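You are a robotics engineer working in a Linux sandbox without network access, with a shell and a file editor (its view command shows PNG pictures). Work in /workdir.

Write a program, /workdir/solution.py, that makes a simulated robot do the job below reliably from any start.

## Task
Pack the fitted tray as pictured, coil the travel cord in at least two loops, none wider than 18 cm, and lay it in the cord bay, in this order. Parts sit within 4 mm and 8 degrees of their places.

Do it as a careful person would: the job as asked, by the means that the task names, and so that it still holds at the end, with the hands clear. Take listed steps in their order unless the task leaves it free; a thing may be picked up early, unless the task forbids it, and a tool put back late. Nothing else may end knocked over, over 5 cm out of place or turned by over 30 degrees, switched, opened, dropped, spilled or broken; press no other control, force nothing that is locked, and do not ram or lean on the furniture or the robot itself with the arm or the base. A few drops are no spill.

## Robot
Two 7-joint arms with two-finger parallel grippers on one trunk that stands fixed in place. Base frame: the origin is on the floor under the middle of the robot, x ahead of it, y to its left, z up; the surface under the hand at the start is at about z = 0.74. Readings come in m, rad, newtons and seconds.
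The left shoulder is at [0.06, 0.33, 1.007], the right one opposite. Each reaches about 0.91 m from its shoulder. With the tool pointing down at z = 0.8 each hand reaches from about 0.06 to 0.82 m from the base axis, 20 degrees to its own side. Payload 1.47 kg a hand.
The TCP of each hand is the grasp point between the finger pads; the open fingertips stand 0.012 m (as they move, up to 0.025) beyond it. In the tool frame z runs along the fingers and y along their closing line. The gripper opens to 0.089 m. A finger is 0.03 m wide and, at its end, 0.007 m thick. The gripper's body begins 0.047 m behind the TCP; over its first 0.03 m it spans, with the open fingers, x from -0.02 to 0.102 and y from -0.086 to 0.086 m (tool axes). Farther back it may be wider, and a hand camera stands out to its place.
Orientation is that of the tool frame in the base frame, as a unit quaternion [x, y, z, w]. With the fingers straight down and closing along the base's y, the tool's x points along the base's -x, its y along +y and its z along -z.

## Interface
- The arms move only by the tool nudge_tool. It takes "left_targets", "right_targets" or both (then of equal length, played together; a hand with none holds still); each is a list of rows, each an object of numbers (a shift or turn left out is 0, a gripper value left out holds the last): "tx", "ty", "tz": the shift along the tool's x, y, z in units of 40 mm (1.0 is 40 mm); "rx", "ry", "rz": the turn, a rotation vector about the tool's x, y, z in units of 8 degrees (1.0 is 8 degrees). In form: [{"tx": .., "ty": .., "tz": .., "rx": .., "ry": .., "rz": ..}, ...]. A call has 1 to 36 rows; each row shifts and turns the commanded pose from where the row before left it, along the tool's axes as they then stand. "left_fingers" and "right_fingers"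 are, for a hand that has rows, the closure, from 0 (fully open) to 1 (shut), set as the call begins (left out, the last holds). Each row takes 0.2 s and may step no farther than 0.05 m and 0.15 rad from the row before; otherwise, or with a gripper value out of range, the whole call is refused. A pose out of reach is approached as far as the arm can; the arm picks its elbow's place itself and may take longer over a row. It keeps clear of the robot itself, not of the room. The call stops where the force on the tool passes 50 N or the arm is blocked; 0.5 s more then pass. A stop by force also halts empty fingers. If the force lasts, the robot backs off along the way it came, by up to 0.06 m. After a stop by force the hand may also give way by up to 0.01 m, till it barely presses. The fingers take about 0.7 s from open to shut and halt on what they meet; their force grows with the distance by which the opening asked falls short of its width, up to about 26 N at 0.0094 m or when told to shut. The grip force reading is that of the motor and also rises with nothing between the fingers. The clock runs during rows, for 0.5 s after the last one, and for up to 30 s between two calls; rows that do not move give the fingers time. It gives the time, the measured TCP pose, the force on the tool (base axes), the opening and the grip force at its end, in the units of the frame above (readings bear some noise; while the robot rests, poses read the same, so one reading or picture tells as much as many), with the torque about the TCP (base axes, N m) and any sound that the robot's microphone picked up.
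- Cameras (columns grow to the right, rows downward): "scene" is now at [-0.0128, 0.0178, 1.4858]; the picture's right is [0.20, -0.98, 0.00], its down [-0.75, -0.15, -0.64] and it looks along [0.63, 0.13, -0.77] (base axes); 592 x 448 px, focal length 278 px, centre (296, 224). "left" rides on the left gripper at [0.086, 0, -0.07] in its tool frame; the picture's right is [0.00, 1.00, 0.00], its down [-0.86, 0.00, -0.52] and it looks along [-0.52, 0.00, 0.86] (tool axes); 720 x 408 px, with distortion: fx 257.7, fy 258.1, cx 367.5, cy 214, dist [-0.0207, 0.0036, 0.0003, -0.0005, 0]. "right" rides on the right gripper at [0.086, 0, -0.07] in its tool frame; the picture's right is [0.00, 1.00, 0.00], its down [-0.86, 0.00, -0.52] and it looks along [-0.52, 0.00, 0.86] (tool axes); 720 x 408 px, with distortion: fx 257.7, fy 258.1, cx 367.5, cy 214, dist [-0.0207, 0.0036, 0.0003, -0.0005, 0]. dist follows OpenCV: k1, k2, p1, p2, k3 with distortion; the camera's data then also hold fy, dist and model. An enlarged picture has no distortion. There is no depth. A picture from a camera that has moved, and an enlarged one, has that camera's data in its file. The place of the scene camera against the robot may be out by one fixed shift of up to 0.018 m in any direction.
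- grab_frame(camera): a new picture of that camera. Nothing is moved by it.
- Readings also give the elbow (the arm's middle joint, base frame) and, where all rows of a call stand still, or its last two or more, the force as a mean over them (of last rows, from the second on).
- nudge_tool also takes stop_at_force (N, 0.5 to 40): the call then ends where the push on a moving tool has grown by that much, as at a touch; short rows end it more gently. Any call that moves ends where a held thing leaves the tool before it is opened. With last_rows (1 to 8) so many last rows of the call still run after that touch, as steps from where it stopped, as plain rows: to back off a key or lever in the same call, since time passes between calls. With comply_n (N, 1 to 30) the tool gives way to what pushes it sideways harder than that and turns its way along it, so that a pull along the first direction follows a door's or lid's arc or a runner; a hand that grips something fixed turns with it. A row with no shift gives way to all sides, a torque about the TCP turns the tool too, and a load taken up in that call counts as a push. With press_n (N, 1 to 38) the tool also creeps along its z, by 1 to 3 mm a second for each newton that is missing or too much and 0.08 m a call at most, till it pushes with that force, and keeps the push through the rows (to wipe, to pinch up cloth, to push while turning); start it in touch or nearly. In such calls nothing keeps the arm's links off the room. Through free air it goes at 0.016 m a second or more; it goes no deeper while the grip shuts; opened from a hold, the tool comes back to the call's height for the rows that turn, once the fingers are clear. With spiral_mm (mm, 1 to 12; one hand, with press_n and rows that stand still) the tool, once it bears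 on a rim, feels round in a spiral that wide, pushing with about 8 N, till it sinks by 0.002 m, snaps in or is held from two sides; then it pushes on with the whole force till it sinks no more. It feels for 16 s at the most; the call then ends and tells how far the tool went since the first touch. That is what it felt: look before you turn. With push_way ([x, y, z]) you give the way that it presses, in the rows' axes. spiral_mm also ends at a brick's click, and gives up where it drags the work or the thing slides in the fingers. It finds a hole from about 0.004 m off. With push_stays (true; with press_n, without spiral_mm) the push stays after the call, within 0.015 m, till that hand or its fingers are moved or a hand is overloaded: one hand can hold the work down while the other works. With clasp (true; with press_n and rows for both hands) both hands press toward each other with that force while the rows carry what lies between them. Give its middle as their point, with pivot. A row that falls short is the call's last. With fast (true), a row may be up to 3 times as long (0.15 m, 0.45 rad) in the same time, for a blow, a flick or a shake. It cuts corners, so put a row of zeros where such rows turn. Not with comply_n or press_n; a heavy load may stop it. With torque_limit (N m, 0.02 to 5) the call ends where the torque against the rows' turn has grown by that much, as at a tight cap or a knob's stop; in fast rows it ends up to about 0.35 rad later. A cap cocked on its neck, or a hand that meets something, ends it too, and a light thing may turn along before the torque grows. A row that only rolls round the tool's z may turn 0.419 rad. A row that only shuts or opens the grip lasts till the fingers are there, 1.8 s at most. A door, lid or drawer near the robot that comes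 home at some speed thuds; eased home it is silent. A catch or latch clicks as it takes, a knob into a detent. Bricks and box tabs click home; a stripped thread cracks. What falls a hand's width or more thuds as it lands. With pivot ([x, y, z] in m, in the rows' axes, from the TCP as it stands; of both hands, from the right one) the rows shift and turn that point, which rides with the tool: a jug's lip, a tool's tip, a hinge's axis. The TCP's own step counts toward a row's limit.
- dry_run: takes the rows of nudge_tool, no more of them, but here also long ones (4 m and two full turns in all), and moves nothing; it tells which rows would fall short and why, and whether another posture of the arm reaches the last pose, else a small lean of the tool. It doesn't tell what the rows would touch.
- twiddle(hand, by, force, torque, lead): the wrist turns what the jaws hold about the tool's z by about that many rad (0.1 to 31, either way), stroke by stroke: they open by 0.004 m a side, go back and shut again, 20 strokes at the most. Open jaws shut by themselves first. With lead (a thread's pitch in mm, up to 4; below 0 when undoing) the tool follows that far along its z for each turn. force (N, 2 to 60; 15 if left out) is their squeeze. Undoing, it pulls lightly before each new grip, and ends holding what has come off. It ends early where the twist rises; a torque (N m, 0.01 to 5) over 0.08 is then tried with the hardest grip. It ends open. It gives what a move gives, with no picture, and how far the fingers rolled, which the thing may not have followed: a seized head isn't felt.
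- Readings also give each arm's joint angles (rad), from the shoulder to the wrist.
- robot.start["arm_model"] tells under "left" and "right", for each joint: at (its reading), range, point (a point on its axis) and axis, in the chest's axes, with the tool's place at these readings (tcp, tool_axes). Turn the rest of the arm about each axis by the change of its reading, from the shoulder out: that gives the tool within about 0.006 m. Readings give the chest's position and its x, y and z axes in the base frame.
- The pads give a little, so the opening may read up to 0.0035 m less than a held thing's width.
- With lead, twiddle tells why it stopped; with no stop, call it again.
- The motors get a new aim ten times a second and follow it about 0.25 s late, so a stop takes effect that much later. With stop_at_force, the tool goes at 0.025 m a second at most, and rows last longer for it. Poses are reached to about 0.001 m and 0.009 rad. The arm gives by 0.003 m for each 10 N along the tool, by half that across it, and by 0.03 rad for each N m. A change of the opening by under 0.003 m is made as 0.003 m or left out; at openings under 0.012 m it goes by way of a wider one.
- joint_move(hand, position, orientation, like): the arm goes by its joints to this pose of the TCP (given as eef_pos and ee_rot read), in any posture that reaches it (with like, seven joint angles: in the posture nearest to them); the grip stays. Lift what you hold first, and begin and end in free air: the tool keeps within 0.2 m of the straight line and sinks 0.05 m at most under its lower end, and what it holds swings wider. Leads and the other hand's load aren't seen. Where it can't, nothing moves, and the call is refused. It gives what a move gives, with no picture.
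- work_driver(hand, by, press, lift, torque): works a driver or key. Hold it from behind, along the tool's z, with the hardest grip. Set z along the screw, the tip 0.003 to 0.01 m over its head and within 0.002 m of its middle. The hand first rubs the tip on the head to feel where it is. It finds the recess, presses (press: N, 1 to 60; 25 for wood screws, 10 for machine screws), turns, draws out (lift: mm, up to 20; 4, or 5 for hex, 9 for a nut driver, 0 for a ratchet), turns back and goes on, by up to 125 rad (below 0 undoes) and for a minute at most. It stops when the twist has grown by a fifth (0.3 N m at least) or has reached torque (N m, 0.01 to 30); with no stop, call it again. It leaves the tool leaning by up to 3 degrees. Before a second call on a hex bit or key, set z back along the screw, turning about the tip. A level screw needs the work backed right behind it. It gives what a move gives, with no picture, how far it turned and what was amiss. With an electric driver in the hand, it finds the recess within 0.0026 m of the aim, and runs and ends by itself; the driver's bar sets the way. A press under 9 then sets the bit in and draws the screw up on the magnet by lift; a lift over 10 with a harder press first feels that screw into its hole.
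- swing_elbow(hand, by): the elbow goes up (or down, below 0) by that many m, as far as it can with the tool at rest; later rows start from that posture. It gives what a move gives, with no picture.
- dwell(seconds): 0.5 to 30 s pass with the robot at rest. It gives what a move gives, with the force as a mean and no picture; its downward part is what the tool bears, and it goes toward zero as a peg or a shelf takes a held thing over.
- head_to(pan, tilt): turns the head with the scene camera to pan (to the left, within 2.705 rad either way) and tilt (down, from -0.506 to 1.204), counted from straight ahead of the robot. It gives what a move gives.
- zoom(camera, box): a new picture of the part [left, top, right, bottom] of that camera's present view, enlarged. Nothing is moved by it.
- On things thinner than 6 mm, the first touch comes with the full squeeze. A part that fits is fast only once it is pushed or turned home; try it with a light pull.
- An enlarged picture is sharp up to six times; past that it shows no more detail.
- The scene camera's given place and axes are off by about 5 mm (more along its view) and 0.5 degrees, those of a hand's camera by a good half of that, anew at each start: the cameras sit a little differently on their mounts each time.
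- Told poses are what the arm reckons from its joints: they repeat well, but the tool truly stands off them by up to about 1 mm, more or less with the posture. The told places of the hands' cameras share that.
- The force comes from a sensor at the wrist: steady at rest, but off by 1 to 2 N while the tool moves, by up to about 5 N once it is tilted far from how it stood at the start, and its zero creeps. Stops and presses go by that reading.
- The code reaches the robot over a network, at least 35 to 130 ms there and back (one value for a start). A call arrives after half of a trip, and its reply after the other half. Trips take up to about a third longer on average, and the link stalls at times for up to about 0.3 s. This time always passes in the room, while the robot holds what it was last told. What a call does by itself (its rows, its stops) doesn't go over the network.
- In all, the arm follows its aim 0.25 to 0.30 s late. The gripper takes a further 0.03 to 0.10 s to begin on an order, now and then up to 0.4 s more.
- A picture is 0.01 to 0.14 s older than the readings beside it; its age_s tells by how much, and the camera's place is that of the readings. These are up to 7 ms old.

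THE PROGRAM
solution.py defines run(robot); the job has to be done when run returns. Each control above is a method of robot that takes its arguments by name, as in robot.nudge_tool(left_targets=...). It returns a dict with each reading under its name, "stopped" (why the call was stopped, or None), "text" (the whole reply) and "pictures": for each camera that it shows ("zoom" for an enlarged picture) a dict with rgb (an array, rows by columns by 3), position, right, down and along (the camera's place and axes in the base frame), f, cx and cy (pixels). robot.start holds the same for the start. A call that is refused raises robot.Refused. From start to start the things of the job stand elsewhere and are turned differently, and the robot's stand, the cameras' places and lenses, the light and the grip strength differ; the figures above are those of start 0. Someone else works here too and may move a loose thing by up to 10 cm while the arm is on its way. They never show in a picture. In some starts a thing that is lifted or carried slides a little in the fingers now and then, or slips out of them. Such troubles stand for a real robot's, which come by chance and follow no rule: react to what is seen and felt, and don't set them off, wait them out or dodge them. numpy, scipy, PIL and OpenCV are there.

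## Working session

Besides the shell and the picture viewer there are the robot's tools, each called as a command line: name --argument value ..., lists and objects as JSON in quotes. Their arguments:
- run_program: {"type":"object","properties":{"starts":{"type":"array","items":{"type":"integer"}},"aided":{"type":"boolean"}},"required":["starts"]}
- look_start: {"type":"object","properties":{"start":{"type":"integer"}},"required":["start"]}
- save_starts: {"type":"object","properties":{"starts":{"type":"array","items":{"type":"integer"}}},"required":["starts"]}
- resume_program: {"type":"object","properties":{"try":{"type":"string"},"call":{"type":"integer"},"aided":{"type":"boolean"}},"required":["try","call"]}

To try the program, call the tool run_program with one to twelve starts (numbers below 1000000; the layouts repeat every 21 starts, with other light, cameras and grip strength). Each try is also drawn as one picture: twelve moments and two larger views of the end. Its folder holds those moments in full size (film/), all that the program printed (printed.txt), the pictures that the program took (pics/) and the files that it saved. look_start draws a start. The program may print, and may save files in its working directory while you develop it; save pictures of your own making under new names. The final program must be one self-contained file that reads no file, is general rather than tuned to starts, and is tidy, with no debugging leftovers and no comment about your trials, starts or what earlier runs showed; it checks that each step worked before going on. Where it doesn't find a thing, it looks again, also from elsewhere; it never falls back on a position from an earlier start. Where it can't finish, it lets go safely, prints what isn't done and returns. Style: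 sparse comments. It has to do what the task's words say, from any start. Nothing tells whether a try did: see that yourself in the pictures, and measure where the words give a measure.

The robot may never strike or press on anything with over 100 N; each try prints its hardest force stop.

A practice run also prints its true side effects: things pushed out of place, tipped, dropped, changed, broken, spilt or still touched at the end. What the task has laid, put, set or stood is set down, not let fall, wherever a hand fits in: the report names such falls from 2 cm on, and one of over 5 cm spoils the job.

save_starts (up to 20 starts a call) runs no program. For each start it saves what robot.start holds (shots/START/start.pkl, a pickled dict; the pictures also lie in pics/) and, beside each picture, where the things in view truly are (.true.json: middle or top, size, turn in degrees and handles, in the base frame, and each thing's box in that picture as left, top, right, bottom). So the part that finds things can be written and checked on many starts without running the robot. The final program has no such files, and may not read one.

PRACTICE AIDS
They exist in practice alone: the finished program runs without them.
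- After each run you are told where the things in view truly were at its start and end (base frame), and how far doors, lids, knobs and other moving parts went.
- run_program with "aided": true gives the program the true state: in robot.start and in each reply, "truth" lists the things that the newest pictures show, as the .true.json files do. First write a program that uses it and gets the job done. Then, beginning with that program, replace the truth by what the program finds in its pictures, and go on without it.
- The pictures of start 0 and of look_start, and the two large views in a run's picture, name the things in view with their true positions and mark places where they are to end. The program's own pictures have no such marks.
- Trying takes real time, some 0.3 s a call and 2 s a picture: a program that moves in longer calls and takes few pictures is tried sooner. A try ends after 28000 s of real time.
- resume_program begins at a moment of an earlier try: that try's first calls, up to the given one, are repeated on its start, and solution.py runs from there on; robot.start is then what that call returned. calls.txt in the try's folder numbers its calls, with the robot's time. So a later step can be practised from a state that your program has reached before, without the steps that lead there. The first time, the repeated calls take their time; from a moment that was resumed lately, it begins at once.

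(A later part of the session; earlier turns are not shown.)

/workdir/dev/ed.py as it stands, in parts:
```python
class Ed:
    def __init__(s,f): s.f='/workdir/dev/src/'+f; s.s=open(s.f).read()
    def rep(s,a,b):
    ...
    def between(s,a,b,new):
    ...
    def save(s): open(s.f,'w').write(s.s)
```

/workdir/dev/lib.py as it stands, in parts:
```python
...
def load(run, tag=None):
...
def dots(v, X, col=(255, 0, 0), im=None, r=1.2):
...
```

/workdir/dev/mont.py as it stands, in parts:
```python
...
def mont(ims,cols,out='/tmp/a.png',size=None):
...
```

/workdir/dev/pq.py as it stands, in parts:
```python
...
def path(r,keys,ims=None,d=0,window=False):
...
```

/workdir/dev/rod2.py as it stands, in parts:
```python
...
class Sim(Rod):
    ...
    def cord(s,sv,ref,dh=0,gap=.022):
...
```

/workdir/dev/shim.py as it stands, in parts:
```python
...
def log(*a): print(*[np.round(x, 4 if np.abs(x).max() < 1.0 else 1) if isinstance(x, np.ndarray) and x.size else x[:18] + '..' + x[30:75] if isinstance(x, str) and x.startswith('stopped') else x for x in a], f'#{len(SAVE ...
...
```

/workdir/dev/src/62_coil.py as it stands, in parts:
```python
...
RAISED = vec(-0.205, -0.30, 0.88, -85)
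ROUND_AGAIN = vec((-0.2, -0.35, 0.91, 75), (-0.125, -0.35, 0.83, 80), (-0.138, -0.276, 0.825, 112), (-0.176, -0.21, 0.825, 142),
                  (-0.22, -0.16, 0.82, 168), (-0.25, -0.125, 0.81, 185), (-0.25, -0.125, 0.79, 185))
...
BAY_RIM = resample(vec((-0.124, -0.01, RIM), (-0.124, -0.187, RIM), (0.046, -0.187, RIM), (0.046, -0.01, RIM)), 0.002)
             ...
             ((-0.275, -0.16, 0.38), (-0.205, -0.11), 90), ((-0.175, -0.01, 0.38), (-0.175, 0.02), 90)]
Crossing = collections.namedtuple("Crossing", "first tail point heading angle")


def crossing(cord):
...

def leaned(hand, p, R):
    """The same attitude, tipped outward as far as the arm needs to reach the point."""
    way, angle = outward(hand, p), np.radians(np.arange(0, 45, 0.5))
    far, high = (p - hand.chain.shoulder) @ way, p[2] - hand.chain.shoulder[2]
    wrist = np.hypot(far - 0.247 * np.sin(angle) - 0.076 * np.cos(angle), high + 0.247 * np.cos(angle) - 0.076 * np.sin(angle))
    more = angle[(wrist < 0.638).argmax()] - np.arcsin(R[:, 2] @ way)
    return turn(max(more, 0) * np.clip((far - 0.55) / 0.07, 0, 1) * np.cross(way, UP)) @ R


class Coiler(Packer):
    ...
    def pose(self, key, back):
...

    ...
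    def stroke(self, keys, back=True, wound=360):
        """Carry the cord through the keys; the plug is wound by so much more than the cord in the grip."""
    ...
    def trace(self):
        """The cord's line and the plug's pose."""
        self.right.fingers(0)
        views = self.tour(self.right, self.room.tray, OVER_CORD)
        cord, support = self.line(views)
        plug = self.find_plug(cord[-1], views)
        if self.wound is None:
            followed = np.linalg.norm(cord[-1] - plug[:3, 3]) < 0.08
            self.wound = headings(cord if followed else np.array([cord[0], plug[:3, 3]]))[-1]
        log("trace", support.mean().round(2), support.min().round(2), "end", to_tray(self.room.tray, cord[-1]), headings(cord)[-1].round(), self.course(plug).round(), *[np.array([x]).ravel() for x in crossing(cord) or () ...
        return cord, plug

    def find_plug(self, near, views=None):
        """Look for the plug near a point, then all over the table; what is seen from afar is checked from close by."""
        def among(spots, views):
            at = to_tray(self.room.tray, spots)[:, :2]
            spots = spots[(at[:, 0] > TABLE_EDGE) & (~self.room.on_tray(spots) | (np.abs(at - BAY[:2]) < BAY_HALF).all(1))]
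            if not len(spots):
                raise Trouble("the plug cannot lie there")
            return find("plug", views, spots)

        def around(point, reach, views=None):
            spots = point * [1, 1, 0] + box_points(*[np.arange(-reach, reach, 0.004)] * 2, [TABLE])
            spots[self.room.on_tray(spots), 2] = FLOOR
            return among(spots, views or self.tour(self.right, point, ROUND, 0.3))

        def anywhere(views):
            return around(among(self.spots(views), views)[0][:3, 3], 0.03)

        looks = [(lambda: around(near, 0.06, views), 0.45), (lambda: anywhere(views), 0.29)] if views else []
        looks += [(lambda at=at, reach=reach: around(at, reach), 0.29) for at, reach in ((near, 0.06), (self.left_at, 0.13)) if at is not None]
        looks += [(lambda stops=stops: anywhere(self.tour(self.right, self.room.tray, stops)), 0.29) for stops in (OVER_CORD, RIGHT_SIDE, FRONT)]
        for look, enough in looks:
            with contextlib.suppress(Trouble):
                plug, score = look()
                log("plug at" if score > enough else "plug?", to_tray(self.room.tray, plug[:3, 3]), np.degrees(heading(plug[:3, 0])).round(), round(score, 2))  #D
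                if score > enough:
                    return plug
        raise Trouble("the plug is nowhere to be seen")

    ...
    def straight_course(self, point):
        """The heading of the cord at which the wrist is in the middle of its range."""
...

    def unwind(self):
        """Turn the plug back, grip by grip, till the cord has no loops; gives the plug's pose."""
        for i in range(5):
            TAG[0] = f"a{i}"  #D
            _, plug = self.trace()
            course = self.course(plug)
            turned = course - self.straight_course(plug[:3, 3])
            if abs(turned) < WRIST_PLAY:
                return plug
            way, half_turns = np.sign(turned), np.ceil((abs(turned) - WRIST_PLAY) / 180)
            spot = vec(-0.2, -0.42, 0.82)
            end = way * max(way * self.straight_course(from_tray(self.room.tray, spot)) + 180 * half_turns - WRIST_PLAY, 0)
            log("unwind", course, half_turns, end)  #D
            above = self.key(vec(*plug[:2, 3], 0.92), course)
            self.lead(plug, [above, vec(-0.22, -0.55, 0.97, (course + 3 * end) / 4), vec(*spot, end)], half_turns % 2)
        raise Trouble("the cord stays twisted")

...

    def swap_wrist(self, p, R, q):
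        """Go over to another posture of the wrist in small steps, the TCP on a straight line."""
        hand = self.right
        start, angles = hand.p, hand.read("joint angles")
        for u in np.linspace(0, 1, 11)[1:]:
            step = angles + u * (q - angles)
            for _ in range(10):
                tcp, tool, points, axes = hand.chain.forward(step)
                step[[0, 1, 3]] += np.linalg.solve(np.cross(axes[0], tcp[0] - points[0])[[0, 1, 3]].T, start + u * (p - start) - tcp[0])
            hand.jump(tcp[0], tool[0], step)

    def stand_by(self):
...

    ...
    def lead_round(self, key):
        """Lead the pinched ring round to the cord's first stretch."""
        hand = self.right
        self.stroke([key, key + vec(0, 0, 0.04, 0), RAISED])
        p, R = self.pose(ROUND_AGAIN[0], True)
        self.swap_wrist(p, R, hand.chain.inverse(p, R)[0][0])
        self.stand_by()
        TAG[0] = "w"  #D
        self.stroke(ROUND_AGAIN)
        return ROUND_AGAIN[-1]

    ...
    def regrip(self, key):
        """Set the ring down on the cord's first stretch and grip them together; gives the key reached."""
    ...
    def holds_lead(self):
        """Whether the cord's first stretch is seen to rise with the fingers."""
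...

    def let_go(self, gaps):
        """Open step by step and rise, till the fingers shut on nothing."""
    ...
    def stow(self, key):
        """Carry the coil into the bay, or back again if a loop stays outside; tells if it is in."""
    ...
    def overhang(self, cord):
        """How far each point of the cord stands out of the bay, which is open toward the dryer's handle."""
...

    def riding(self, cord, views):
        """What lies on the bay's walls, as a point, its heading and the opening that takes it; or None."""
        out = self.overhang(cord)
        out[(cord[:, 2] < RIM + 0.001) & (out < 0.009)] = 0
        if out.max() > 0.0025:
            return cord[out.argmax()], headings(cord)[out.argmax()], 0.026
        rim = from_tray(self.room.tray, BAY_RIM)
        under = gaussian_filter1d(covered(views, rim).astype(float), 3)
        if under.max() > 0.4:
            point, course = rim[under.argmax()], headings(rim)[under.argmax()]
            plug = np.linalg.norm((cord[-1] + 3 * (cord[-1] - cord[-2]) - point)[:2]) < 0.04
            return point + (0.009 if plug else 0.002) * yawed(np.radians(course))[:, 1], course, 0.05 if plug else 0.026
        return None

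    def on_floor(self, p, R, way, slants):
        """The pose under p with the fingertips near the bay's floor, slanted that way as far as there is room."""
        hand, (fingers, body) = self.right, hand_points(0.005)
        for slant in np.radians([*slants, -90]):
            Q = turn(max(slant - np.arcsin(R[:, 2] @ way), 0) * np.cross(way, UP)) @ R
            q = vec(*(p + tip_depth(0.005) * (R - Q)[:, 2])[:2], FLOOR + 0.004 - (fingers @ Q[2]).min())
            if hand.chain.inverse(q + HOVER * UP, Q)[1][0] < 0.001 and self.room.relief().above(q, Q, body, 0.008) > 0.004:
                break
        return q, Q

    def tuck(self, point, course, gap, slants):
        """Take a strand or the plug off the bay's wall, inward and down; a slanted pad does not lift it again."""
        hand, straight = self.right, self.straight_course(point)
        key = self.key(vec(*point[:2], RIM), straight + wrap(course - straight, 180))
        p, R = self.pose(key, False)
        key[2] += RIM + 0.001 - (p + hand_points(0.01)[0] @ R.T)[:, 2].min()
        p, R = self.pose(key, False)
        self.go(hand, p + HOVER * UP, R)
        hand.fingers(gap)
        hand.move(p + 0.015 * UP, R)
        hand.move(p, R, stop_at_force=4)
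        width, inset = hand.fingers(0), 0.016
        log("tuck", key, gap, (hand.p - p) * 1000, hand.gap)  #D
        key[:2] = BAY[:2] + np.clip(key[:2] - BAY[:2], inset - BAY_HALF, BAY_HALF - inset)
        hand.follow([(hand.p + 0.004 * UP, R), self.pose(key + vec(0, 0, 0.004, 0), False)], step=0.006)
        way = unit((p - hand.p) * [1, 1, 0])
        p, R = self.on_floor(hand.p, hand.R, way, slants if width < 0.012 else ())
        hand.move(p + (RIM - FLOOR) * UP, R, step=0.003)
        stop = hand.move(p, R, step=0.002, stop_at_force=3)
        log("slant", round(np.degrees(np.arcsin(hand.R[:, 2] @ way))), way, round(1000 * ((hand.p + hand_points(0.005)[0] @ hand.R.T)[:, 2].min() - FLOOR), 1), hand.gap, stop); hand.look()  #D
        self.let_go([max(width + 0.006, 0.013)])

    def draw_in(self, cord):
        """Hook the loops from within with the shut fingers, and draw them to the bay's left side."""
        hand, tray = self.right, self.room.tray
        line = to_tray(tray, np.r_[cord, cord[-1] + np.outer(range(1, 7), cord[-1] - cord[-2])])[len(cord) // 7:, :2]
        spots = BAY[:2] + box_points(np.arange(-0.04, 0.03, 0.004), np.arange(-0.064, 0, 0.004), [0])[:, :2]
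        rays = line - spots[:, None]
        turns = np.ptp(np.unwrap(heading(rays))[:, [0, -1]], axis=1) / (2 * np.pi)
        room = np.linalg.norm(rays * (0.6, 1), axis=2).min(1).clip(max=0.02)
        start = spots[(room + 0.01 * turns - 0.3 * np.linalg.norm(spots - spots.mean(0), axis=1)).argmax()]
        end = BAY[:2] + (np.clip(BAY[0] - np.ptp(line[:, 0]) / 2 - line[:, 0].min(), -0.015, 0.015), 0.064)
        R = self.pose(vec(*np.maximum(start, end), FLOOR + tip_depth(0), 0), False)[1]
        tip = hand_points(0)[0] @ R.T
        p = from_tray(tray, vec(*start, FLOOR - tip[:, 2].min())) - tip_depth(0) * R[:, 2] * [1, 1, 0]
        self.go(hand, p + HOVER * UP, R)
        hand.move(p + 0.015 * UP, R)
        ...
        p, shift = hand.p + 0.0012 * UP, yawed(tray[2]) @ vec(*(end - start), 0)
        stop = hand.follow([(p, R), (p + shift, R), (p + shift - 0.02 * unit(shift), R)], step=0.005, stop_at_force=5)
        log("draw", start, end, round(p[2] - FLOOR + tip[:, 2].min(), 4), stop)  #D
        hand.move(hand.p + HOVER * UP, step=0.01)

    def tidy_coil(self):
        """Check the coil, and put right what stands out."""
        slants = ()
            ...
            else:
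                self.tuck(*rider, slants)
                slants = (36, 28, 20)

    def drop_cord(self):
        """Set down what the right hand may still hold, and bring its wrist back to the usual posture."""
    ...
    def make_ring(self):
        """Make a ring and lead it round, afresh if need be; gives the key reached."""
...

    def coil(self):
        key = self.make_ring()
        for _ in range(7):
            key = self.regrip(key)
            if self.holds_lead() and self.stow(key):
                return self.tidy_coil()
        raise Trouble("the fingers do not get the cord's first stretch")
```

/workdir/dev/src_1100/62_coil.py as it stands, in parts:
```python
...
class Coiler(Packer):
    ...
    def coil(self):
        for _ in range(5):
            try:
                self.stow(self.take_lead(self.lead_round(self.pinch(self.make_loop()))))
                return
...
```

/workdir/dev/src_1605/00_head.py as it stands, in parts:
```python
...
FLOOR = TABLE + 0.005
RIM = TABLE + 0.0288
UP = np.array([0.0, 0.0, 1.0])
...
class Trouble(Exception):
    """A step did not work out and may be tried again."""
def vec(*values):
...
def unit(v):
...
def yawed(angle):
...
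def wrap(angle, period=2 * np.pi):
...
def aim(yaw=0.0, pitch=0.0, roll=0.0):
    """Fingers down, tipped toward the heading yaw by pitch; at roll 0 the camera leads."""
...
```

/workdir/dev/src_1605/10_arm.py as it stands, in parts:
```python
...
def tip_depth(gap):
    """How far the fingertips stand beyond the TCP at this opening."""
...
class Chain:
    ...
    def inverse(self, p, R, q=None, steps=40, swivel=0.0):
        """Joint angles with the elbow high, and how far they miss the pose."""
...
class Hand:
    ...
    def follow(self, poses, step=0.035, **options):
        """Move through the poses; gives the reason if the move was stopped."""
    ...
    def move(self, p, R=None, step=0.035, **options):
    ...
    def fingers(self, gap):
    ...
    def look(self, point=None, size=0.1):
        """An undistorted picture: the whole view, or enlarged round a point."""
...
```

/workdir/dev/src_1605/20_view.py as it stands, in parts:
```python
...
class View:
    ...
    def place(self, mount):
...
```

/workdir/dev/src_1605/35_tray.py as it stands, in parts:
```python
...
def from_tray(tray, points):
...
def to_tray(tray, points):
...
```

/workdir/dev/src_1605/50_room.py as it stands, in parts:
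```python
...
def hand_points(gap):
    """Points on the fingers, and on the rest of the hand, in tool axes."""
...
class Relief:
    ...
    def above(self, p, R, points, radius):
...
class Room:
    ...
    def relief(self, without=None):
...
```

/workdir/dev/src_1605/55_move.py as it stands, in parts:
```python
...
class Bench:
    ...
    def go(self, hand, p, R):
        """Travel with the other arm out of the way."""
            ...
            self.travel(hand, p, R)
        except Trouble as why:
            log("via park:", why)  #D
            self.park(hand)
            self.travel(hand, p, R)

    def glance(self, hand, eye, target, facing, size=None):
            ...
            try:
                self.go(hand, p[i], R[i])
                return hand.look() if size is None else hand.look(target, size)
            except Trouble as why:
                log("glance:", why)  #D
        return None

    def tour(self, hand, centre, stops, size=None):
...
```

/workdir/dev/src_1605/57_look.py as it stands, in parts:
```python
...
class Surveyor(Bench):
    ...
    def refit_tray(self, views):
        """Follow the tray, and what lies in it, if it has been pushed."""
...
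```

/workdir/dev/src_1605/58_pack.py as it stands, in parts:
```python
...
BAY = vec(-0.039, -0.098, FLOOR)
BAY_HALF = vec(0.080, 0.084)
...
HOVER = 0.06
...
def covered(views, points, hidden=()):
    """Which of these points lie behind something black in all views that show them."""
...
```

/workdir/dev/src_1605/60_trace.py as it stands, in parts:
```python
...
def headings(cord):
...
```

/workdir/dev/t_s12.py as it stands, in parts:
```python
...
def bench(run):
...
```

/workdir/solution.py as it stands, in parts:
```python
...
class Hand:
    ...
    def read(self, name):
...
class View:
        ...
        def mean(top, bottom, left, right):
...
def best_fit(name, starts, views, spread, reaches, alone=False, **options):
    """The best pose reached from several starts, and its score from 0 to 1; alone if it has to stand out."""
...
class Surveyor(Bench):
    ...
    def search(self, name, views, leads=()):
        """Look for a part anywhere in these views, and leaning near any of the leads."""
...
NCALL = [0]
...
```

```bash
cd /workdir && cat > /tmp/e1.py <<'EOF'
import sys; sys.path.insert(0,'/workdir/dev')
from ed import Ed
e=Ed('62_coil.py')
e.rep('''Crossing = collections.namedtuple("Crossing", "first tail point heading angle")
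''','''Crossing = collections.namedtuple("Crossing", "first tail point heading angle")
Rider = collections.namedtuple("Rider", "point heading opening outside lift")  # what lies on a wall, and how it is taken
''')
e.rep('''def leaned(hand, p, R):''','''def with_plug(cord):
    return np.r_[cord, cord[-1] + np.outer(range(1, 7), cord[-1] - cord[-2])]


def leaned(hand, p, R):''')
e.rep('''to_tray(tray, np.r_[cord, cord[-1] + np.outer(range(1, 7), cord[-1] - cord[-2])])[len''','''to_tray(tray, with_plug(cord))[len''')
e.between('    def riding(self','    def on_floor','''    def riding(self, cord, views):
        """What lies on the bay's walls, or None."""
        out, course, line = self.overhang(cord), headings(cord), with_plug(cord)
        out[(cord[:, 2] < RIM + 0.001) & (out < 0.009)] = 0
        if out.max() > 0.0025:
            grips = cord * [1, 1, 0] + (RIM + tip_depth(0.026)) * UP, yawed(np.radians(course)) @ aim()
            i = (out * (0.1 + (self.room.relief().above(*grips, hand_points(0.026)[0], 0) > -0.002))).argmax()
            outside = (np.abs(np.arange(len(line)) - i) < 10) & (self.overhang(line) > 0)
            return Rider(cord[i], course[i], 0.026, line[outside], 0.02 if outside[len(cord):].any() else 0.004)
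        rim = from_tray(self.room.tray, BAY_RIM)
        under = gaussian_filter1d(covered(views, rim).astype(float), 3)
        if under.max() > 0.4:
            point, course = rim[under.argmax()], headings(rim)[under.argmax()]
            plug = np.linalg.norm((line[-4] - point)[:2]) < 0.04
            inward = (0.009 if plug else 0.002) * yawed(np.radians(course))[:, 1]
            return Rider(point + inward, course, 0.05 if plug else 0.026, [point + inward], 0.004)
        return None

''')
e.between('    def tuck(self','    def draw_in','''    def tuck(self, rider, slants):
        """Take a strand or the plug off the bay's wall, inward and down; a slanted pad does not lift it again."""
        hand, straight = self.right, self.straight_course(rider.point)
        key = self.key(vec(*rider.point[:2], RIM), straight + wrap(rider.heading - straight, 180))
        p, R = self.pose(key, False)
        key[2] += RIM + 0.001 - (p + hand_points(0.01)[0] @ R.T)[:, 2].min()
        p, R = self.pose(key, False)
        self.go(hand, p + HOVER * UP, R)
        hand.fingers(rider.opening)
        hand.move(p + 0.015 * UP, R)
        hand.move(p, R, stop_at_force=4)
        width = hand.fingers(0)
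        log("tuck", key, rider.opening, rider.lift, len(rider.outside), (hand.p - p) * 1000, hand.gap)  #D
        outside, room = to_tray(self.room.tray, np.array(rider.outside))[:, :2] - BAY[:2], BAY_HALF - 0.014 - width / 2
        key[:2] += (-room - outside).max(0, initial=0) + (room - outside).min(0, initial=0)
        hand.follow([(hand.p + rider.lift * UP, R), self.pose(key + vec(0, 0, rider.lift, 0), False)], step=0.006)
        way = unit((p - hand.p) * [1, 1, 0])
        p, R = self.on_floor(hand.p, hand.R, way, slants if width < 0.012 and way[0] > 0.7 else ())
        hand.move(p + (RIM - FLOOR) * UP, R, step=0.003)
        hand.move(p, R, step=0.002, stop_at_force=3)
        log("slant", round(np.degrees(np.arcsin(hand.R[:, 2] @ way))), way, key, round(1000 * ((hand.p + hand_points(0.005)[0] @ hand.R.T)[:, 2].min() - FLOOR), 1), hand.gap); hand.look()  #D
        self.let_go([max(width + 0.006, 0.013)])

''')
e.rep("self.tuck(*rider, slants)","self.tuck(rider, slants)")
e.between('    def coil(self):',None,'''    def coil(self):
        for _ in range(2):
            key = self.make_ring()
            for _ in range(6):
                key = self.regrip(key)
                if self.holds_lead() and self.stow(key):
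                    return self.tidy_coil()
            self.drop_cord()
        raise Trouble("the fingers do not get the cord's first stretch")
''')
e.save()
EOF
python3 /tmp/e1.py; cat dev/t_s12.py | head -30; grep -n "def keep" -A8 dev/shim.py; ls runs/065_start102 | head -40
```

```text
from lib import *
class Rb: start=fakestart()
def bench(run):
    b=Coiler(Rb); r=b.room
    r.tray,r.parts,b.left.mount,b.left.tint,b.right.mount,b.right.tint,r.seen,r.walls=pickle.load(open(sorted(__import__('glob').glob(f'runs/{run}*'))[0]+'/room.pkl','rb')); return b
if __name__=='__main__':
    b=bench('051_start12'); V=load('051_start12'); vs=V[8:12]
    for v in V: v.place(b.right.mount); v.tint=b.right.tint
    sp=b.spots(vs); d=np.linalg.norm(sp[:,:2]-[.4576,-.3988],axis=1); print(len(sp),d.min())
    for vs in (V[8:12],V[43:47],V[87:91]):
        T,s=find('adapter',vs,sp[d<.03]); print(T[:3,3],s,likeness('adapter',T,vs))
        print([g[:2,3].round(3).tolist() for g in guesses('adapter',vs,sp,[frame(0,yawed(y)) for y in np.arange(0,np.pi,np.pi/8)],12)])
    ims=[dots(v,np.concatenate(placed('adapter',T))[::7]) for v in V[8:12]]
    cv2.imwrite('/tmp/a.png',np.vstack([np.hstack(ims[:2]),np.hstack(ims[2:])])[...,::-1])
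21:def keep(b): pickle.dump((b.room.tray, b.room.parts, b.left.mount, b.left.tint, b.right.mount, b.right.tint, b.room.seen, b.room.walls), open('room.pkl', 'wb'))
22-TN={'diffuser':'diffuser bowl','nozzle':'styling nozzle','adapter':'plug adapter','spray':'heat spray','cap':'heat spray cap','brush':'round brush','dryer':'blue travel dryer','plug':'travel dryer plug','tray':'fitted tray'}
23-def truth(b, name):
24-    t = b.link.reading.get('truth') or []; t = t['things'] if isinstance(t, dict) else t
25-    return next((x for x in t if x['name'] == TN[name]), None)
26-def spy(b):
27-    cf = b.confirm
28-    def confirm(name, views, *a):
29-        out = cf(name, views, *a); t = truth(b, name)
calls.txt
film
film.png
log.txt
pics
pics.pkl
printed.txt
room.pkl
solution.py
trace_a0.npy
trace_c0.0095.npy
trace_z0.npy
trace_z1.npy
trace_z2.npy
trace_z3.npy
trace_z4.npy
trace_z5.npy
trace_z6.npy
trace_z7.npy
trace_z8.npy
trace_z9.npy
```

```bash
cd /workdir && cat > dev/t_rd.py <<'EOF'
from t_s12 import *
ims=[]
for run,z,pic in (('065_start102',1,119),('065_start102',0,115),('065_start110',1,127),('065_start110',0,123),('065_start103',0,130),('065_start103',2,142),('065_start111',1,121),('065_start105',0,105),('065_start107',0,105)):
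    b=bench(run); V=load(run); cord=np.load(sorted(__import__('glob').glob(f'runs/{run}*'))[0]+f'/trace_z{z}.npy')
    vs=V[pic:pic+4]
    for v in vs: v.place(b.right.mount); v.tint=b.right.tint
    b.refit_tray(vs)
    r=b.riding(cord,vs)
    outside, room = to_tray(b.room.tray, np.array(r.outside))[:, :2] - BAY[:2], BAY_HALF - 0.014 - .0045 / 2
    sh=(-room - outside).max(0, initial=0) + (room - outside).min(0, initial=0)
    print(run,z,to_tray(b.room.tray,r.point),round(r.heading),r.opening,r.lift,len(r.outside),sh)
    im=dots(vs[0],r.outside,(0,255,0)); im=dots(vs[0],r.point,(255,0,0),im,4); im=dots(vs[0],r.point+vec(*sh,0),(0,0,255),im,4); ims.append(im)
mont(ims,3,size=640)
EOF
python3 dev/t_rd.py
```

```text
065_start102 1 [ 0.063  -0.0843  0.7822] 464 0.026 0.004 12 [-0.0406  0.    ]
065_start102 0 [ 0.0508 -0.09    0.7776] 490 0.026 0.004 10 [-0.034  0.   ]
065_start110 1 [-0.0685 -0.2183  0.7721] 698 0.026 0.02 12 [0.0035 0.075 ]
065_start110 0 [-0.0557 -0.2232  0.7751] 714 0.026 0.02 14 [0.0061 0.0643]
065_start103 0 [ 0.02   -0.1965  0.7767] 364 0.026 0.004 15 [-0.0232  0.0308]
065_start103 2 [-0.0495 -0.1995  0.7456] 689 0.026 0.02 10 [0.   0.06]
065_start111 1 [ 0.0636 -0.0789  0.7836] 464 0.026 0.004 13 [-0.0416  0.    ]
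065_start105 0 [-0.0436 -0.1847  0.7724] 359 0.026 0.004 4 [0.    0.019]
065_start107 0 [-0.028  -0.178   0.7688] 0 0.05 0.004 1 [0.     0.0123]
```

View /tmp/a.png

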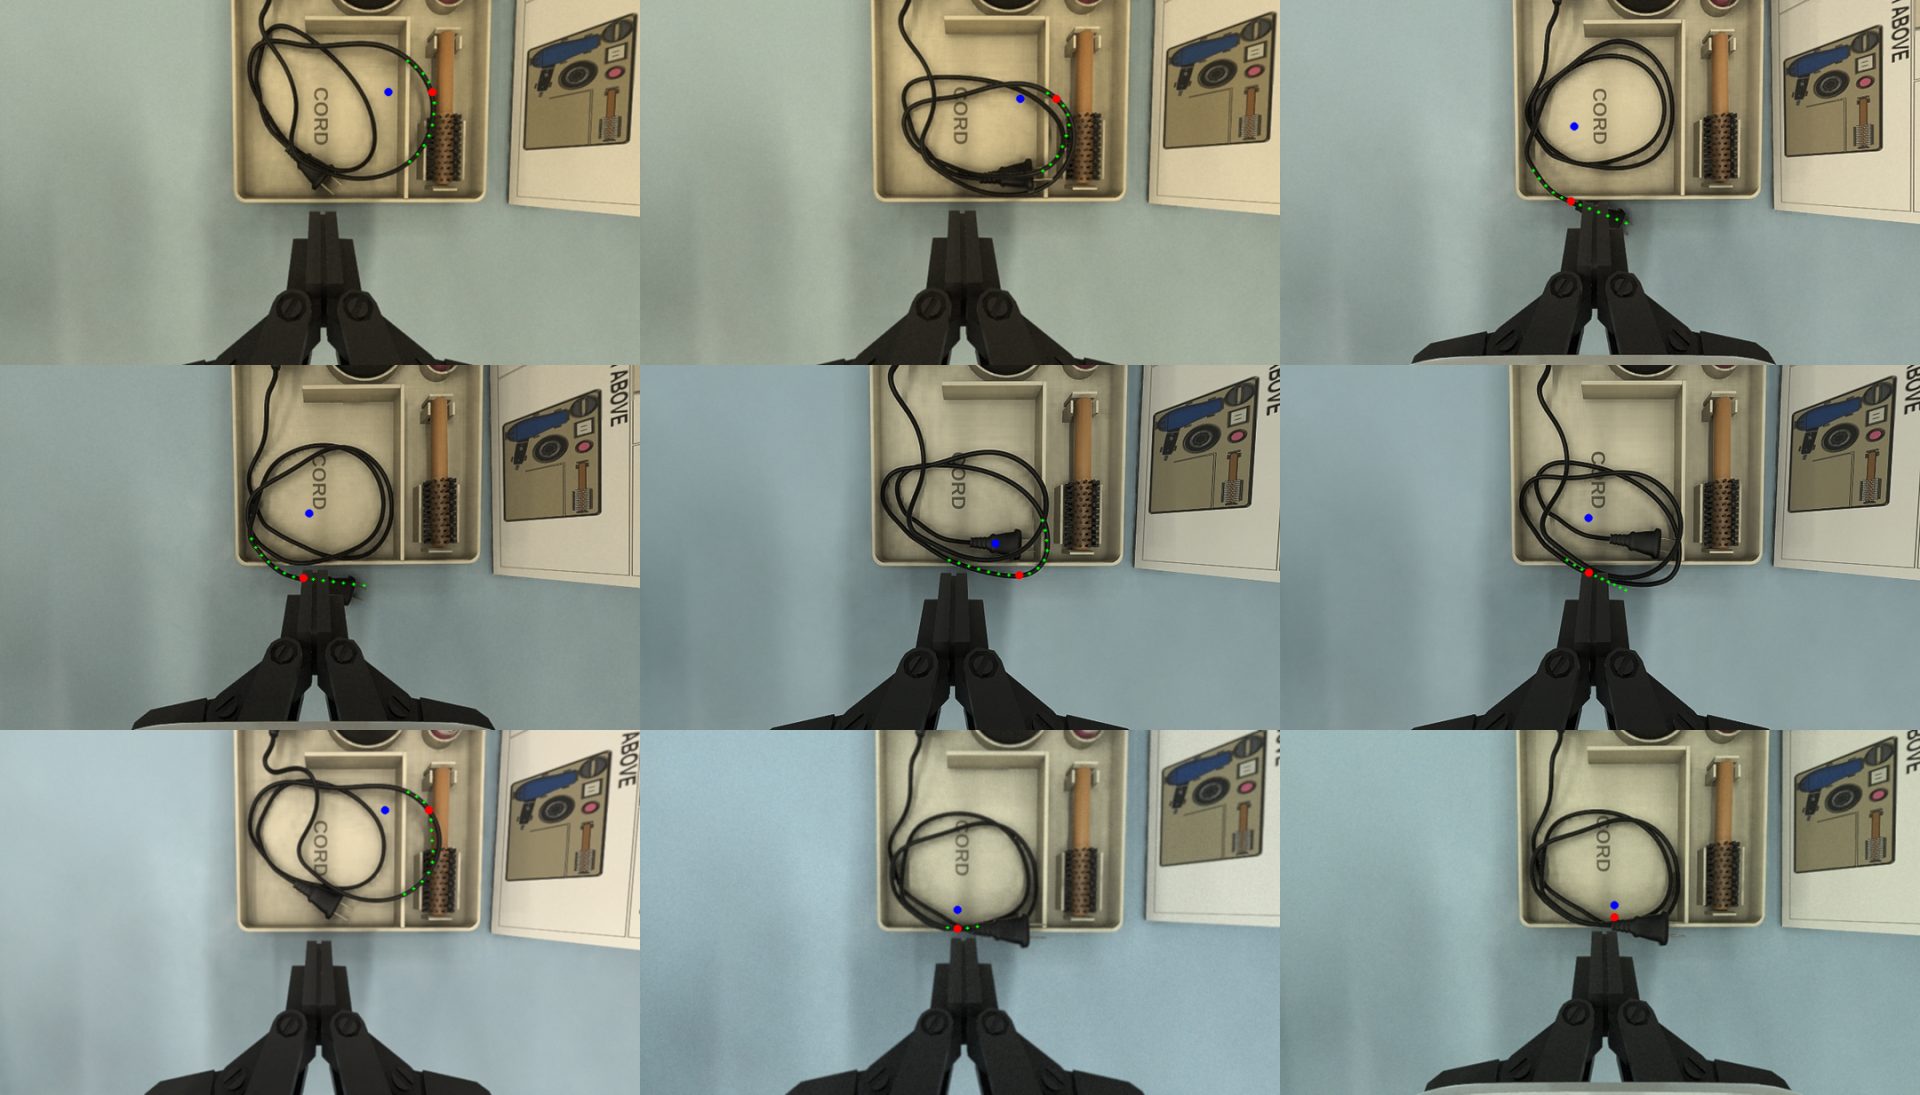

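```bash
cd /workdir && cat > /tmp/e2.py <<'EOF'
import sys; sys.path.insert(0,'/workdir/dev')
from ed import Ed
e=Ed('55_move.py')
e.rep('''        except Trouble as why:
            log("via park:", why)  #D
''','''        except Trouble:
            log("via park")  #D
''')
e.rep('''            try:
                self.go(hand, p[i], R[i])
                return hand.look() if size is None else hand.look(target, size)
            except Trouble as why:
                log("glance:", why)  #D
''','''            with contextlib.suppress(Trouble):
                self.go(hand, p[i], R[i])
                return hand.look() if size is None else hand.look(target, size)
''')
e.save()
e=Ed('62_coil.py')
e.rep('''        for i in range(5):
            TAG[0] = f"a{i}"  #D
''','''        for _ in range(5):
            TAG[0] = f"a{NCALL[0]}"  #D
''')
e.rep("stop = hand.follow([(p, R), (p + shift, R)","hand.follow([(p, R), (p + shift, R)")
e.rep("tip[:, 2].min(), 4), stop)  #D","tip[:, 2].min(), 4))  #D")
e.save()
EOF
python3 /tmp/e2.py
cat > dev/final.py <<'EOF'
import glob,ast,re,collections,sys
s=''.join(open(f).read() for f in sorted(glob.glob('/workdir/dev/src/*.py')))
s=''.join(l for l in s.splitlines(True) if not l.rstrip().endswith('#D')).rstrip()+'\n'
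out=sys.argv[1] if len(sys.argv)>1 else '/workdir/solution.py'
open(out,'w').write(s)
t=ast.parse(s)
used=collections.Counter(n.id for n in ast.walk(t) if isinstance(n,ast.Name) and isinstance(n.ctx,ast.Load))
attrs=collections.Counter(n.attr for n in ast.walk(t) if isinstance(n,ast.Attribute) and isinstance(n.ctx,ast.Load))
import builtins
top=set(dir(builtins))
for n in t.body:
    names=[]
    if isinstance(n,(ast.FunctionDef,ast.ClassDef)): names=[n.name]
    elif isinstance(n,(ast.Import,ast.ImportFrom)): names=[(a.asname or a.name).split('.')[0] for a in n.names]
    else: names=[x.id for x in ast.walk(n) if isinstance(x,ast.Name) and isinstance(x.ctx,ast.Store)]
    top|=set(names)
    for x in names:
        if not used[x] and x!='run': print('unused top',x)
    if isinstance(n,ast.ClassDef):
        for m in n.body:
            if isinstance(m,ast.FunctionDef) and not attrs[m.name] and not m.name.startswith('__'): print('unused method',n.name,m.name)
for n in ast.walk(t):
    if isinstance(n,ast.Attribute) and isinstance(n.ctx,ast.Store) and not attrs[n.attr]: print('unused attr',n.attr,n.lineno)
fs=[m for n in t.body for m in ([n] if isinstance(n,ast.FunctionDef) else n.body if isinstance(n,ast.ClassDef) else []) if isinstance(m,ast.FunctionDef)]
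for f in fs:
    st={x.id for x in ast.walk(f) if isinstance(x,ast.Name) and isinstance(x.ctx,ast.Store)}|{x.arg for x in ast.walk(f) if isinstance(x,ast.arg)}|{x.name for x in ast.walk(f) if isinstance(x,ast.ExceptHandler) and x.name}|{x.name for x in ast.walk(f) if isinstance(x,ast.FunctionDef) and x is not f}
    ld={x.id for x in ast.walk(f) if isinstance(x,ast.Name) and isinstance(x.ctx,ast.Load)}
    for x in st-ld-{'_','self'}: print('unused local',f.name,x)
    for x in ld-st-top: print('UNDEFINED',f.name,x)
print(len(s.splitlines()),'lines, longest',max(map(len,s.splitlines())))
for w in ('log(','TAG','NCALL','truth','np.save','open(','pickle'): 
    if re.search(r'(?<![\w.])'+re.escape(w),s): print('found',w)
EOF
python3 dev/final.py /tmp/final.py
```

```text
unused top least_squares
unused top cKDTree
unused local survey share
unused local in_hand score
unused local trace support
unused local swap_wrist R
2139 lines, longest 145
```

```bash
cd /workdir && sed -n 1,22p dev/src/00_head.py; grep -n "share" dev/src/*.py | cut -c1-200; grep -n "def in_hand" -A22 dev/src/*.py | cut -c1-190; grep -l "least_squares\|cKDTree" dev/*.py | head; grep -n "#" /tmp/final.py | cut -c1-170
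```

```text
"""Pack the fitted tray as its leaflet shows, then coil the travel cord into the cord bay."""
import collections
import contextlib
import itertools

import cv2
import numpy as np
from scipy.ndimage import gaussian_filter1d, maximum_filter1d
from scipy.optimize import least_squares
from scipy.spatial import cKDTree
from scipy.spatial.transform import Rotation as Rot

TABLE = 0.74
FLOOR = TABLE + 0.005
RIM = TABLE + 0.0288
UP = np.array([0.0, 0.0, 1.0])
FULL_GAP = 0.0889


class Trouble(Exception):
    """A step did not work out and may be tried again."""

dev/src/30_fit.py:20:    Gives the parameters and the share of the visible edge points that agree with them."""
dev/src/35_tray.py:105:    x, share = settle(np.concatenate([tray] + [hand.mount for hand in owners]),
dev/src/35_tray.py:110:    return x[:3], share
dev/src/40_parts.py:79:    """The pose near T at which the shape's silhouette meets the edges, and the share that does.
dev/src/40_parts.py:106:    x, share = settle(np.zeros(len(free)), np.array(spread)[free], gather, reaches)
dev/src/40_parts.py:107:    return pose(x), share
dev/src/45_find.py:132:    return max([(T, share * likeness(name, T, views) * (distinctness(name, T, views) if alone else 1))
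dev/src/45_find.py:133:                for T, share in fits], key=lambda fit: fit[1])
dev/src/45_find.py:138:    shares = np.array([fit_shape(name, T, [view], vec(0.003, 0.003, 0.003, 0, 0, 0), (3.5, 2.5, 1.5, 1.5))[1] for view in views])
dev/src/45_find.py:139:    return shares.sum() / max((shares > 0).sum(), min(2, len(views))) * likeness(name, T, views) * distinctness(name, T, views)
dev/src/57_look.py:41:        room.tray, share = fit_tray(views, tray, hands=hands)
dev/src/57_look.py:42:        log("tray", room.tray, round(share, 2))  #D
dev/src/57_look.py:130:        tray, share = room.tray, 0
dev/src/57_look.py:132:            if share < 0.8:
dev/src/57_look.py:133:                tray, share = max((tray, share), fit_tray(views, room.tray + shift, hidden, reaches=(3.9, 3, 2, 1.5)), key=lambda fit: fit[1])
dev/src/57_look.py:134:        if share < 0.5:
dev/src/57_look.py:136:            tray, share = fit_tray([view, *views, *self.tour(self.left, tray, LEFT_TRAY)], tray, hidden)
dev/src/57_look.py:137:        log("refit tray", (tray - room.tray) * 1000, round(share, 2))  #D
dev/src/57_look.py:138:        if share > 0.5:
dev/src/58_pack.py:242:    def in_hand(self, name, hand, poses):
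dev/src/58_pack.py-243-        """The held part's pose in the tool's axes, fitted to a new picture from each of these."""
dev/src/58_pack.py-244-        tool = frame(hand.p, hand.R)
dev/src/58_pack.py-245-        view = hand.look(moved(tool @ poses[0], MIDDLES[name]), 0.16)
dev/src/58_pack.py-246-        T, score = best_fit(name, [tool @ T for T in poses], [view], vec(0.004, 0.001, 0.004, 0, 0.1, 0), (5, 3, 2, 1.5, 1.5), about=tool)
dev/src/58_pack.py-247-        log("in hand", (np.linalg.solve(tool, T) - poses[0])[:3, 3] * 1000, np.degrees(rotvec(tool[:3, :3].T @ T[:3, :3] @ poses[0][:3, :3].T)[1]).round(1), round(scor
dev/src/58_pack.py-248-        return np.linalg.solve(tool, T)
dev/src/58_pack.py-249-
dev/src/58_pack.py-250-    def carry(self, name, hand, poses, **options):
dev/src/58_pack.py-251-        """Move with a part in the hand, and notice if it is lost."""
dev/src/58_pack.py-252-        parts = self.room.parts
dev/src/58_pack.py-253-        held = np.linalg.solve(frame(hand.p, hand.R), parts[name])
dev/src/58_pack.py-254-        stop = hand.follow(poses, **options)
dev/src/58_pack.py-255-        parts[name] = frame(hand.p, hand.R) @ held
dev/src/58_pack.py-256-        if hand.gap < 0.004 or "left the tool" in (stop or ""):
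dev/src/58_pack.py-257-            log("LOST", name, stop, hand.gap, parts[name][:3, 3])  #D
dev/src/58_pack.py-258-            middle = moved(parts[name], MIDDLES[name])
dev/src/58_pack.py-259-            parts[name] = grounded(name, parts[name][:3, :3], vec(*middle[:2], FLOOR if self.room.on_tray(middle) else TABLE))
dev/src/58_pack.py-260-            self.upset.add(name)
dev/src/58_pack.py-261-            hand.move(hand.p + HOVER * UP)
dev/src/58_pack.py-262-            raise Trouble(f"the {name} slipped out of the fingers")
dev/src/58_pack.py-263-        return stop
dev/src/58_pack.py-264-
dev/fit.py
dev/shape.py
69:# ---------------------------------------------------------------- arms
219:# ---------------------------------------------------------------- pictures
308:# ---------------------------------------------------------------- fitting models to edges
351:# ---------------------------------------------------------------- the tray
463:# ---------------------------------------------------------------- the parts
572:# ---------------------------------------------------------------- finding the parts
574:# Logarithmic brightness, red/green and blue/green against the table, then the spread of each.
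585:# The tray throws warm light on what stands in it.
599:# The turn after which a part looks the same again; round parts have none.
624:        tone[burnt, 1:] = PAINTS["white"][1:3]  # highlights lose their colour
792:# ---------------------------------------------------------------- what stands in the way
798:TRAY_BLOCKS = [  # x from, x to, y from, y to and height in mm, in the tray's frame
900:        leaning = TABLE + np.maximum(0.015 + 1.2 * run, 0.1 * ~behind)  # leaflets lean back
910:# ---------------------------------------------------------------- moving about
993:# ---------------------------------------------------------------- surveying the table
1174:# ---------------------------------------------------------------- packing
1176:PLACES = {  # x, y, height and yaw in the tray's frame
1184:DRYER_DETOUR = vec((-0.125, 0.27, 0.81), (-0.245, 0.19, 0.81), (-0.25, -0.08, 0.81))  # draws its cord off the tray
1189:HOLDS = {  # headings of the hand on the upright part, the width gripped, and how low the fingers go
1196:ROUGH_HOLDS = {"nozzle": [(ANY, 0.056, 0.003)], "adapter": [(ANY, 0.048, 0.012)]}  # good enough to fetch it
1197:# Parts that are held off their middle may sag: the point held, the greatest angle, and the hinge at their heavy end.
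1364:        for quarters, extra in (((0, 2), 3), ((1, 3), 6)):  # across it, or end to end
1526:# ---------------------------------------------------------------- tracing the cord
1531:# A search's breadth and grain, the usual bend, the price of height, the grey that counts as black,
1532:# the worth of a broad black patch, and its box in the tray's frame.
1583:            for k, view in enumerate(views):  # pixels that the path already explains count less
1609:# ---------------------------------------------------------------- coiling the cord
1611:# The cord is springy, so no twist may stay in it. Its plug is first led round to lie across it; this ring is pinched
1612:# shut and turned once more round, which makes the second loop. Both loops are then carried into the bay together.
1613:# Keys of a stroke: x, y in the tray's frame, z, then the heading, bank and pitch of the cord in the grip.
1620:MEETING = vec(-0.22, -0.075)  # the ring is set down on the cord's first stretch within 3 cm of here
1630:LEAD, PINCH_AT, TAIL = 0.19, 0.627, 0.064  # from the dryer to the first and to the second loop, and from that to the plug
1631:SPRING = 0.008  # by which the tail draws back when it is let go
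1634:STACKED = 0.0053  # the opening at which the strands lie one above the other, so that each is clamped
1636:WORKING = ((0.012, 0), (0.014, 0.2), (0.014, -0.2), (0.02, 0.3), (0.02, -0.3))  # openings and turns that settle the strands
1642:Rider = collections.namedtuple("Rider", "point heading opening outside lift")  # what lies on a wall, and how it is taken
1674:    wound = None  # the plug's heading with all the turns that it has been given
1675:    left_at = None  # where the cord's end was last let go
2111:# ---------------------------------------------------------------- the job
```

```bash
cd /workdir && sed -n 20,60p dev/src/57_look.py | cut -c1-170; sed -n 104,111p dev/src/35_tray.py
```

```text
        super().__init__(robot)
        self.upset = set()

    def overlook_tray(self):
        """A view of the whole tray, and its rough pose."""
        for eye in ((0.55, 0.09, 1.17), (0.52, -0.02, 1.2), (0.45, 0.2, 1.2), (0.6, 0.12, 1.12)):
            view = self.glance(self.left, vec(*eye), vec(eye[0] + 0.03, eye[1], TABLE), 0)
            tray = spot_tray(view) if view else None
            if tray is not None:
                return view, fit_tray([view], tray)[0]
        raise Trouble("the tray is nowhere to be seen")

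    def survey(self):
        room = self.room
        first, tray = self.overlook_tray()
        left = [first] + self.tour(self.left, tray, LEFT_TRAY)
        beside = self.tour(self.left, tray, LEFT_SIDE)
        right = self.tour(self.right, tray, RIGHT_TRAY)
        loose = self.tour(self.right, tray, RIGHT_SIDE)
        views = left + beside + right + loose
        hands = [self.left] * len(left + beside) + [self.right] * len(right + loose)
        room.tray, share = fit_tray(views, tray, hands=hands)
        log("tray", room.tray, round(share, 2))  #D
        for hand in self.hands:
            own = [view for view, owner in zip(views, hands) if owner is hand]
            hand.tint = table_tint(own, room.tray)
            for view in own:
                view.tint = hand.tint
        room.carve(views, ~room.walls)
        room.find_walls()
        for name in ORDER:
            self.search(name, beside if name == "dryer" else loose)

    def spots(self, views):
        """Where something might rest within these views."""
        spots = box_points(np.arange(0.25, 1.05, 0.005), np.arange(-0.7, 0.6, 0.005), [TABLE])
        inside = [np.abs(view.project(spots) / view.rgb.shape[1::-1] - 0.5).max(1) < 0.48 for view in views]
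        spots = spots[(np.sum(inside, 0) >= min(2, len(views))) & (Relief(self.room.walls * TALL).at(spots) == 0)]
        spots[self.room.on_tray(spots), 2] = FLOOR
        return spots


    x, share = settle(np.concatenate([tray] + [hand.mount for hand in owners]),
                      [0.02, 0.02, 0.05] + [0.004, 0.004, 0.005, 0.006, 0.006, 0.006] * len(owners), gather, reaches)
    mount(x)
    for i, hand in enumerate(owners):
        hand.mount = x[3 + 6 * i:][:6]
    return x[:3], share
```

```bash
cd /workdir && grep -h '^tray' runs/0[56]*/log.txt | awk '{print $(NF-1)}' | sort -n | head -3; cat > /tmp/e3.py <<'EOF'
import sys; sys.path.insert(0,'/workdir/dev')
from ed import Ed
Ed('00_head.py').rep('from scipy.optimize import least_squares\nfrom scipy.spatial import cKDTree\n','').save()
Ed('57_look.py').rep('''        log("tray", room.tray, round(share, 2))  #D
''','''        log("tray", room.tray, round(share, 2))  #D
        if share < 0.4:
            raise Trouble("the tray is not seen clearly")
''').save()
e=Ed('58_pack.py')
e.rep("T, score = best_fit(name, [tool @ T for T in poses]","T, _ = best_fit(name, [tool @ T for T in poses]")
i=e.s.index('log("in hand"'); j=e.s.index('\n',i); e.s=e.s[:i]+e.s[i:j].replace('round(score','round(_')+e.s[j:]; e.save()
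e=Ed('62_coil.py')
e.rep("cord, support = self.line(views)\n","cord, _ = self.line(views)\n")
e.rep('log("trace", support.mean().round(2), support.min().round(2)','log("trace", _.mean().round(2), _.min().round(2)')
e.rep("def swap_wrist(self, p, R, q):","def swap_wrist(self, p, R):")
e.rep('''"""Go over to another posture of the wrist in small steps, the TCP on a straight line."""
        hand = self.right
        start, angles = hand.p, hand.read("joint angles")
''','''"""Go over to the wrist's usual posture in small steps, the TCP on a straight line."""
        hand = self.right
        start, angles, q = hand.p, hand.read("joint angles"), hand.chain.inverse(p, R)[0][0]
''')
e.rep('''        p, R = self.pose(ROUND_AGAIN[0], True)
        self.swap_wrist(p, R, hand.chain.inverse(p, R)[0][0])
        self.stand_by()''','''        self.swap_wrist(*self.pose(ROUND_AGAIN[0], True))
        self.stand_by()''')
e.rep('''first stretch."""
        hand = self.right
        self.stroke([key, key + vec(0, 0, 0.04, 0), RAISED])''','''first stretch."""
        self.stroke([key, key + vec(0, 0, 0.04, 0), RAISED])''')
e.rep("self.swap_wrist(p, R, hand.chain.inverse(p, R)[0][0])","self.swap_wrist(p, R)")
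e.save()
EOF
python3 /tmp/e3.py; python3 dev/final.py; python3 -m py_compile solution.py; grep -n "def inverse" -A22 dev/src/10_arm.py | head -40; grep -n "cKDTree\|least_squares" dev/shim.py dev/lib.py; rm -rf dev/src_1650; cp -r dev/src dev/src_1650
```

```text
0.82
0.84
0.85
2137 lines, longest 145
38:    def inverse(self, p, R, q=None, steps=40, swivel=0.0):
39-        """Joint angles with the elbow high, and how far they miss the pose."""
40-        p, R = np.atleast_2d(p), np.reshape(R, (-1, 3, 3))
41-        if q is None:
42-            q = np.tile([0, 0.3, 0, 1.5, 0, 1.3, 0], (len(p), 1))
43-            q[:, 0] = np.sign(self.axes[0, 2]) * heading(p - self.shoulder)
44-            _, Q, _, axes = self.forward(q)
45-            Q = turn(np.cross(Q[:, :, 2], R[:, :, 2])) @ Q
46-            sine = (np.cross(Q[:, :, 0], R[:, :, 0]) * R[:, :, 2]).sum(1) * (axes[:, 6, 2] * -1).round()
47-            q[:, 6] = np.arctan2(sine, (Q[:, :, 0] * R[:, :, 0]).sum(1))
48-        q = np.array(np.broadcast_to(q, (len(p), 7)))
49-        for i in range(steps):
50-            t, Q, points, axes = self.forward(q)
51-            miss = np.c_[p - t, 0.3 * rotvec(R @ Q.transpose(0, 2, 1))]
52-            Jt = np.concatenate([np.cross(axes, t[:, None] - points), 0.3 * axes], 2)
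53-            J = Jt.transpose(0, 2, 1)
54-            wish = np.zeros_like(q)
55-            wish[:, 2] = 0.3 * (swivel - q[:, 2]) * (i < steps - 8)
56-            rest = miss[..., None] - J @ wish[..., None]
57-            step = wish + (Jt @ np.linalg.solve(J @ Jt + 4e-4 * np.eye(6), rest))[..., 0]
58-            step *= np.minimum(1, 0.4 / (np.abs(step).max(1, keepdims=True) + 1e-9))
59-            q = np.clip(q + step, self.low + 0.05, self.high - 0.05)
60-        return q, np.linalg.norm(miss, axis=1)
```

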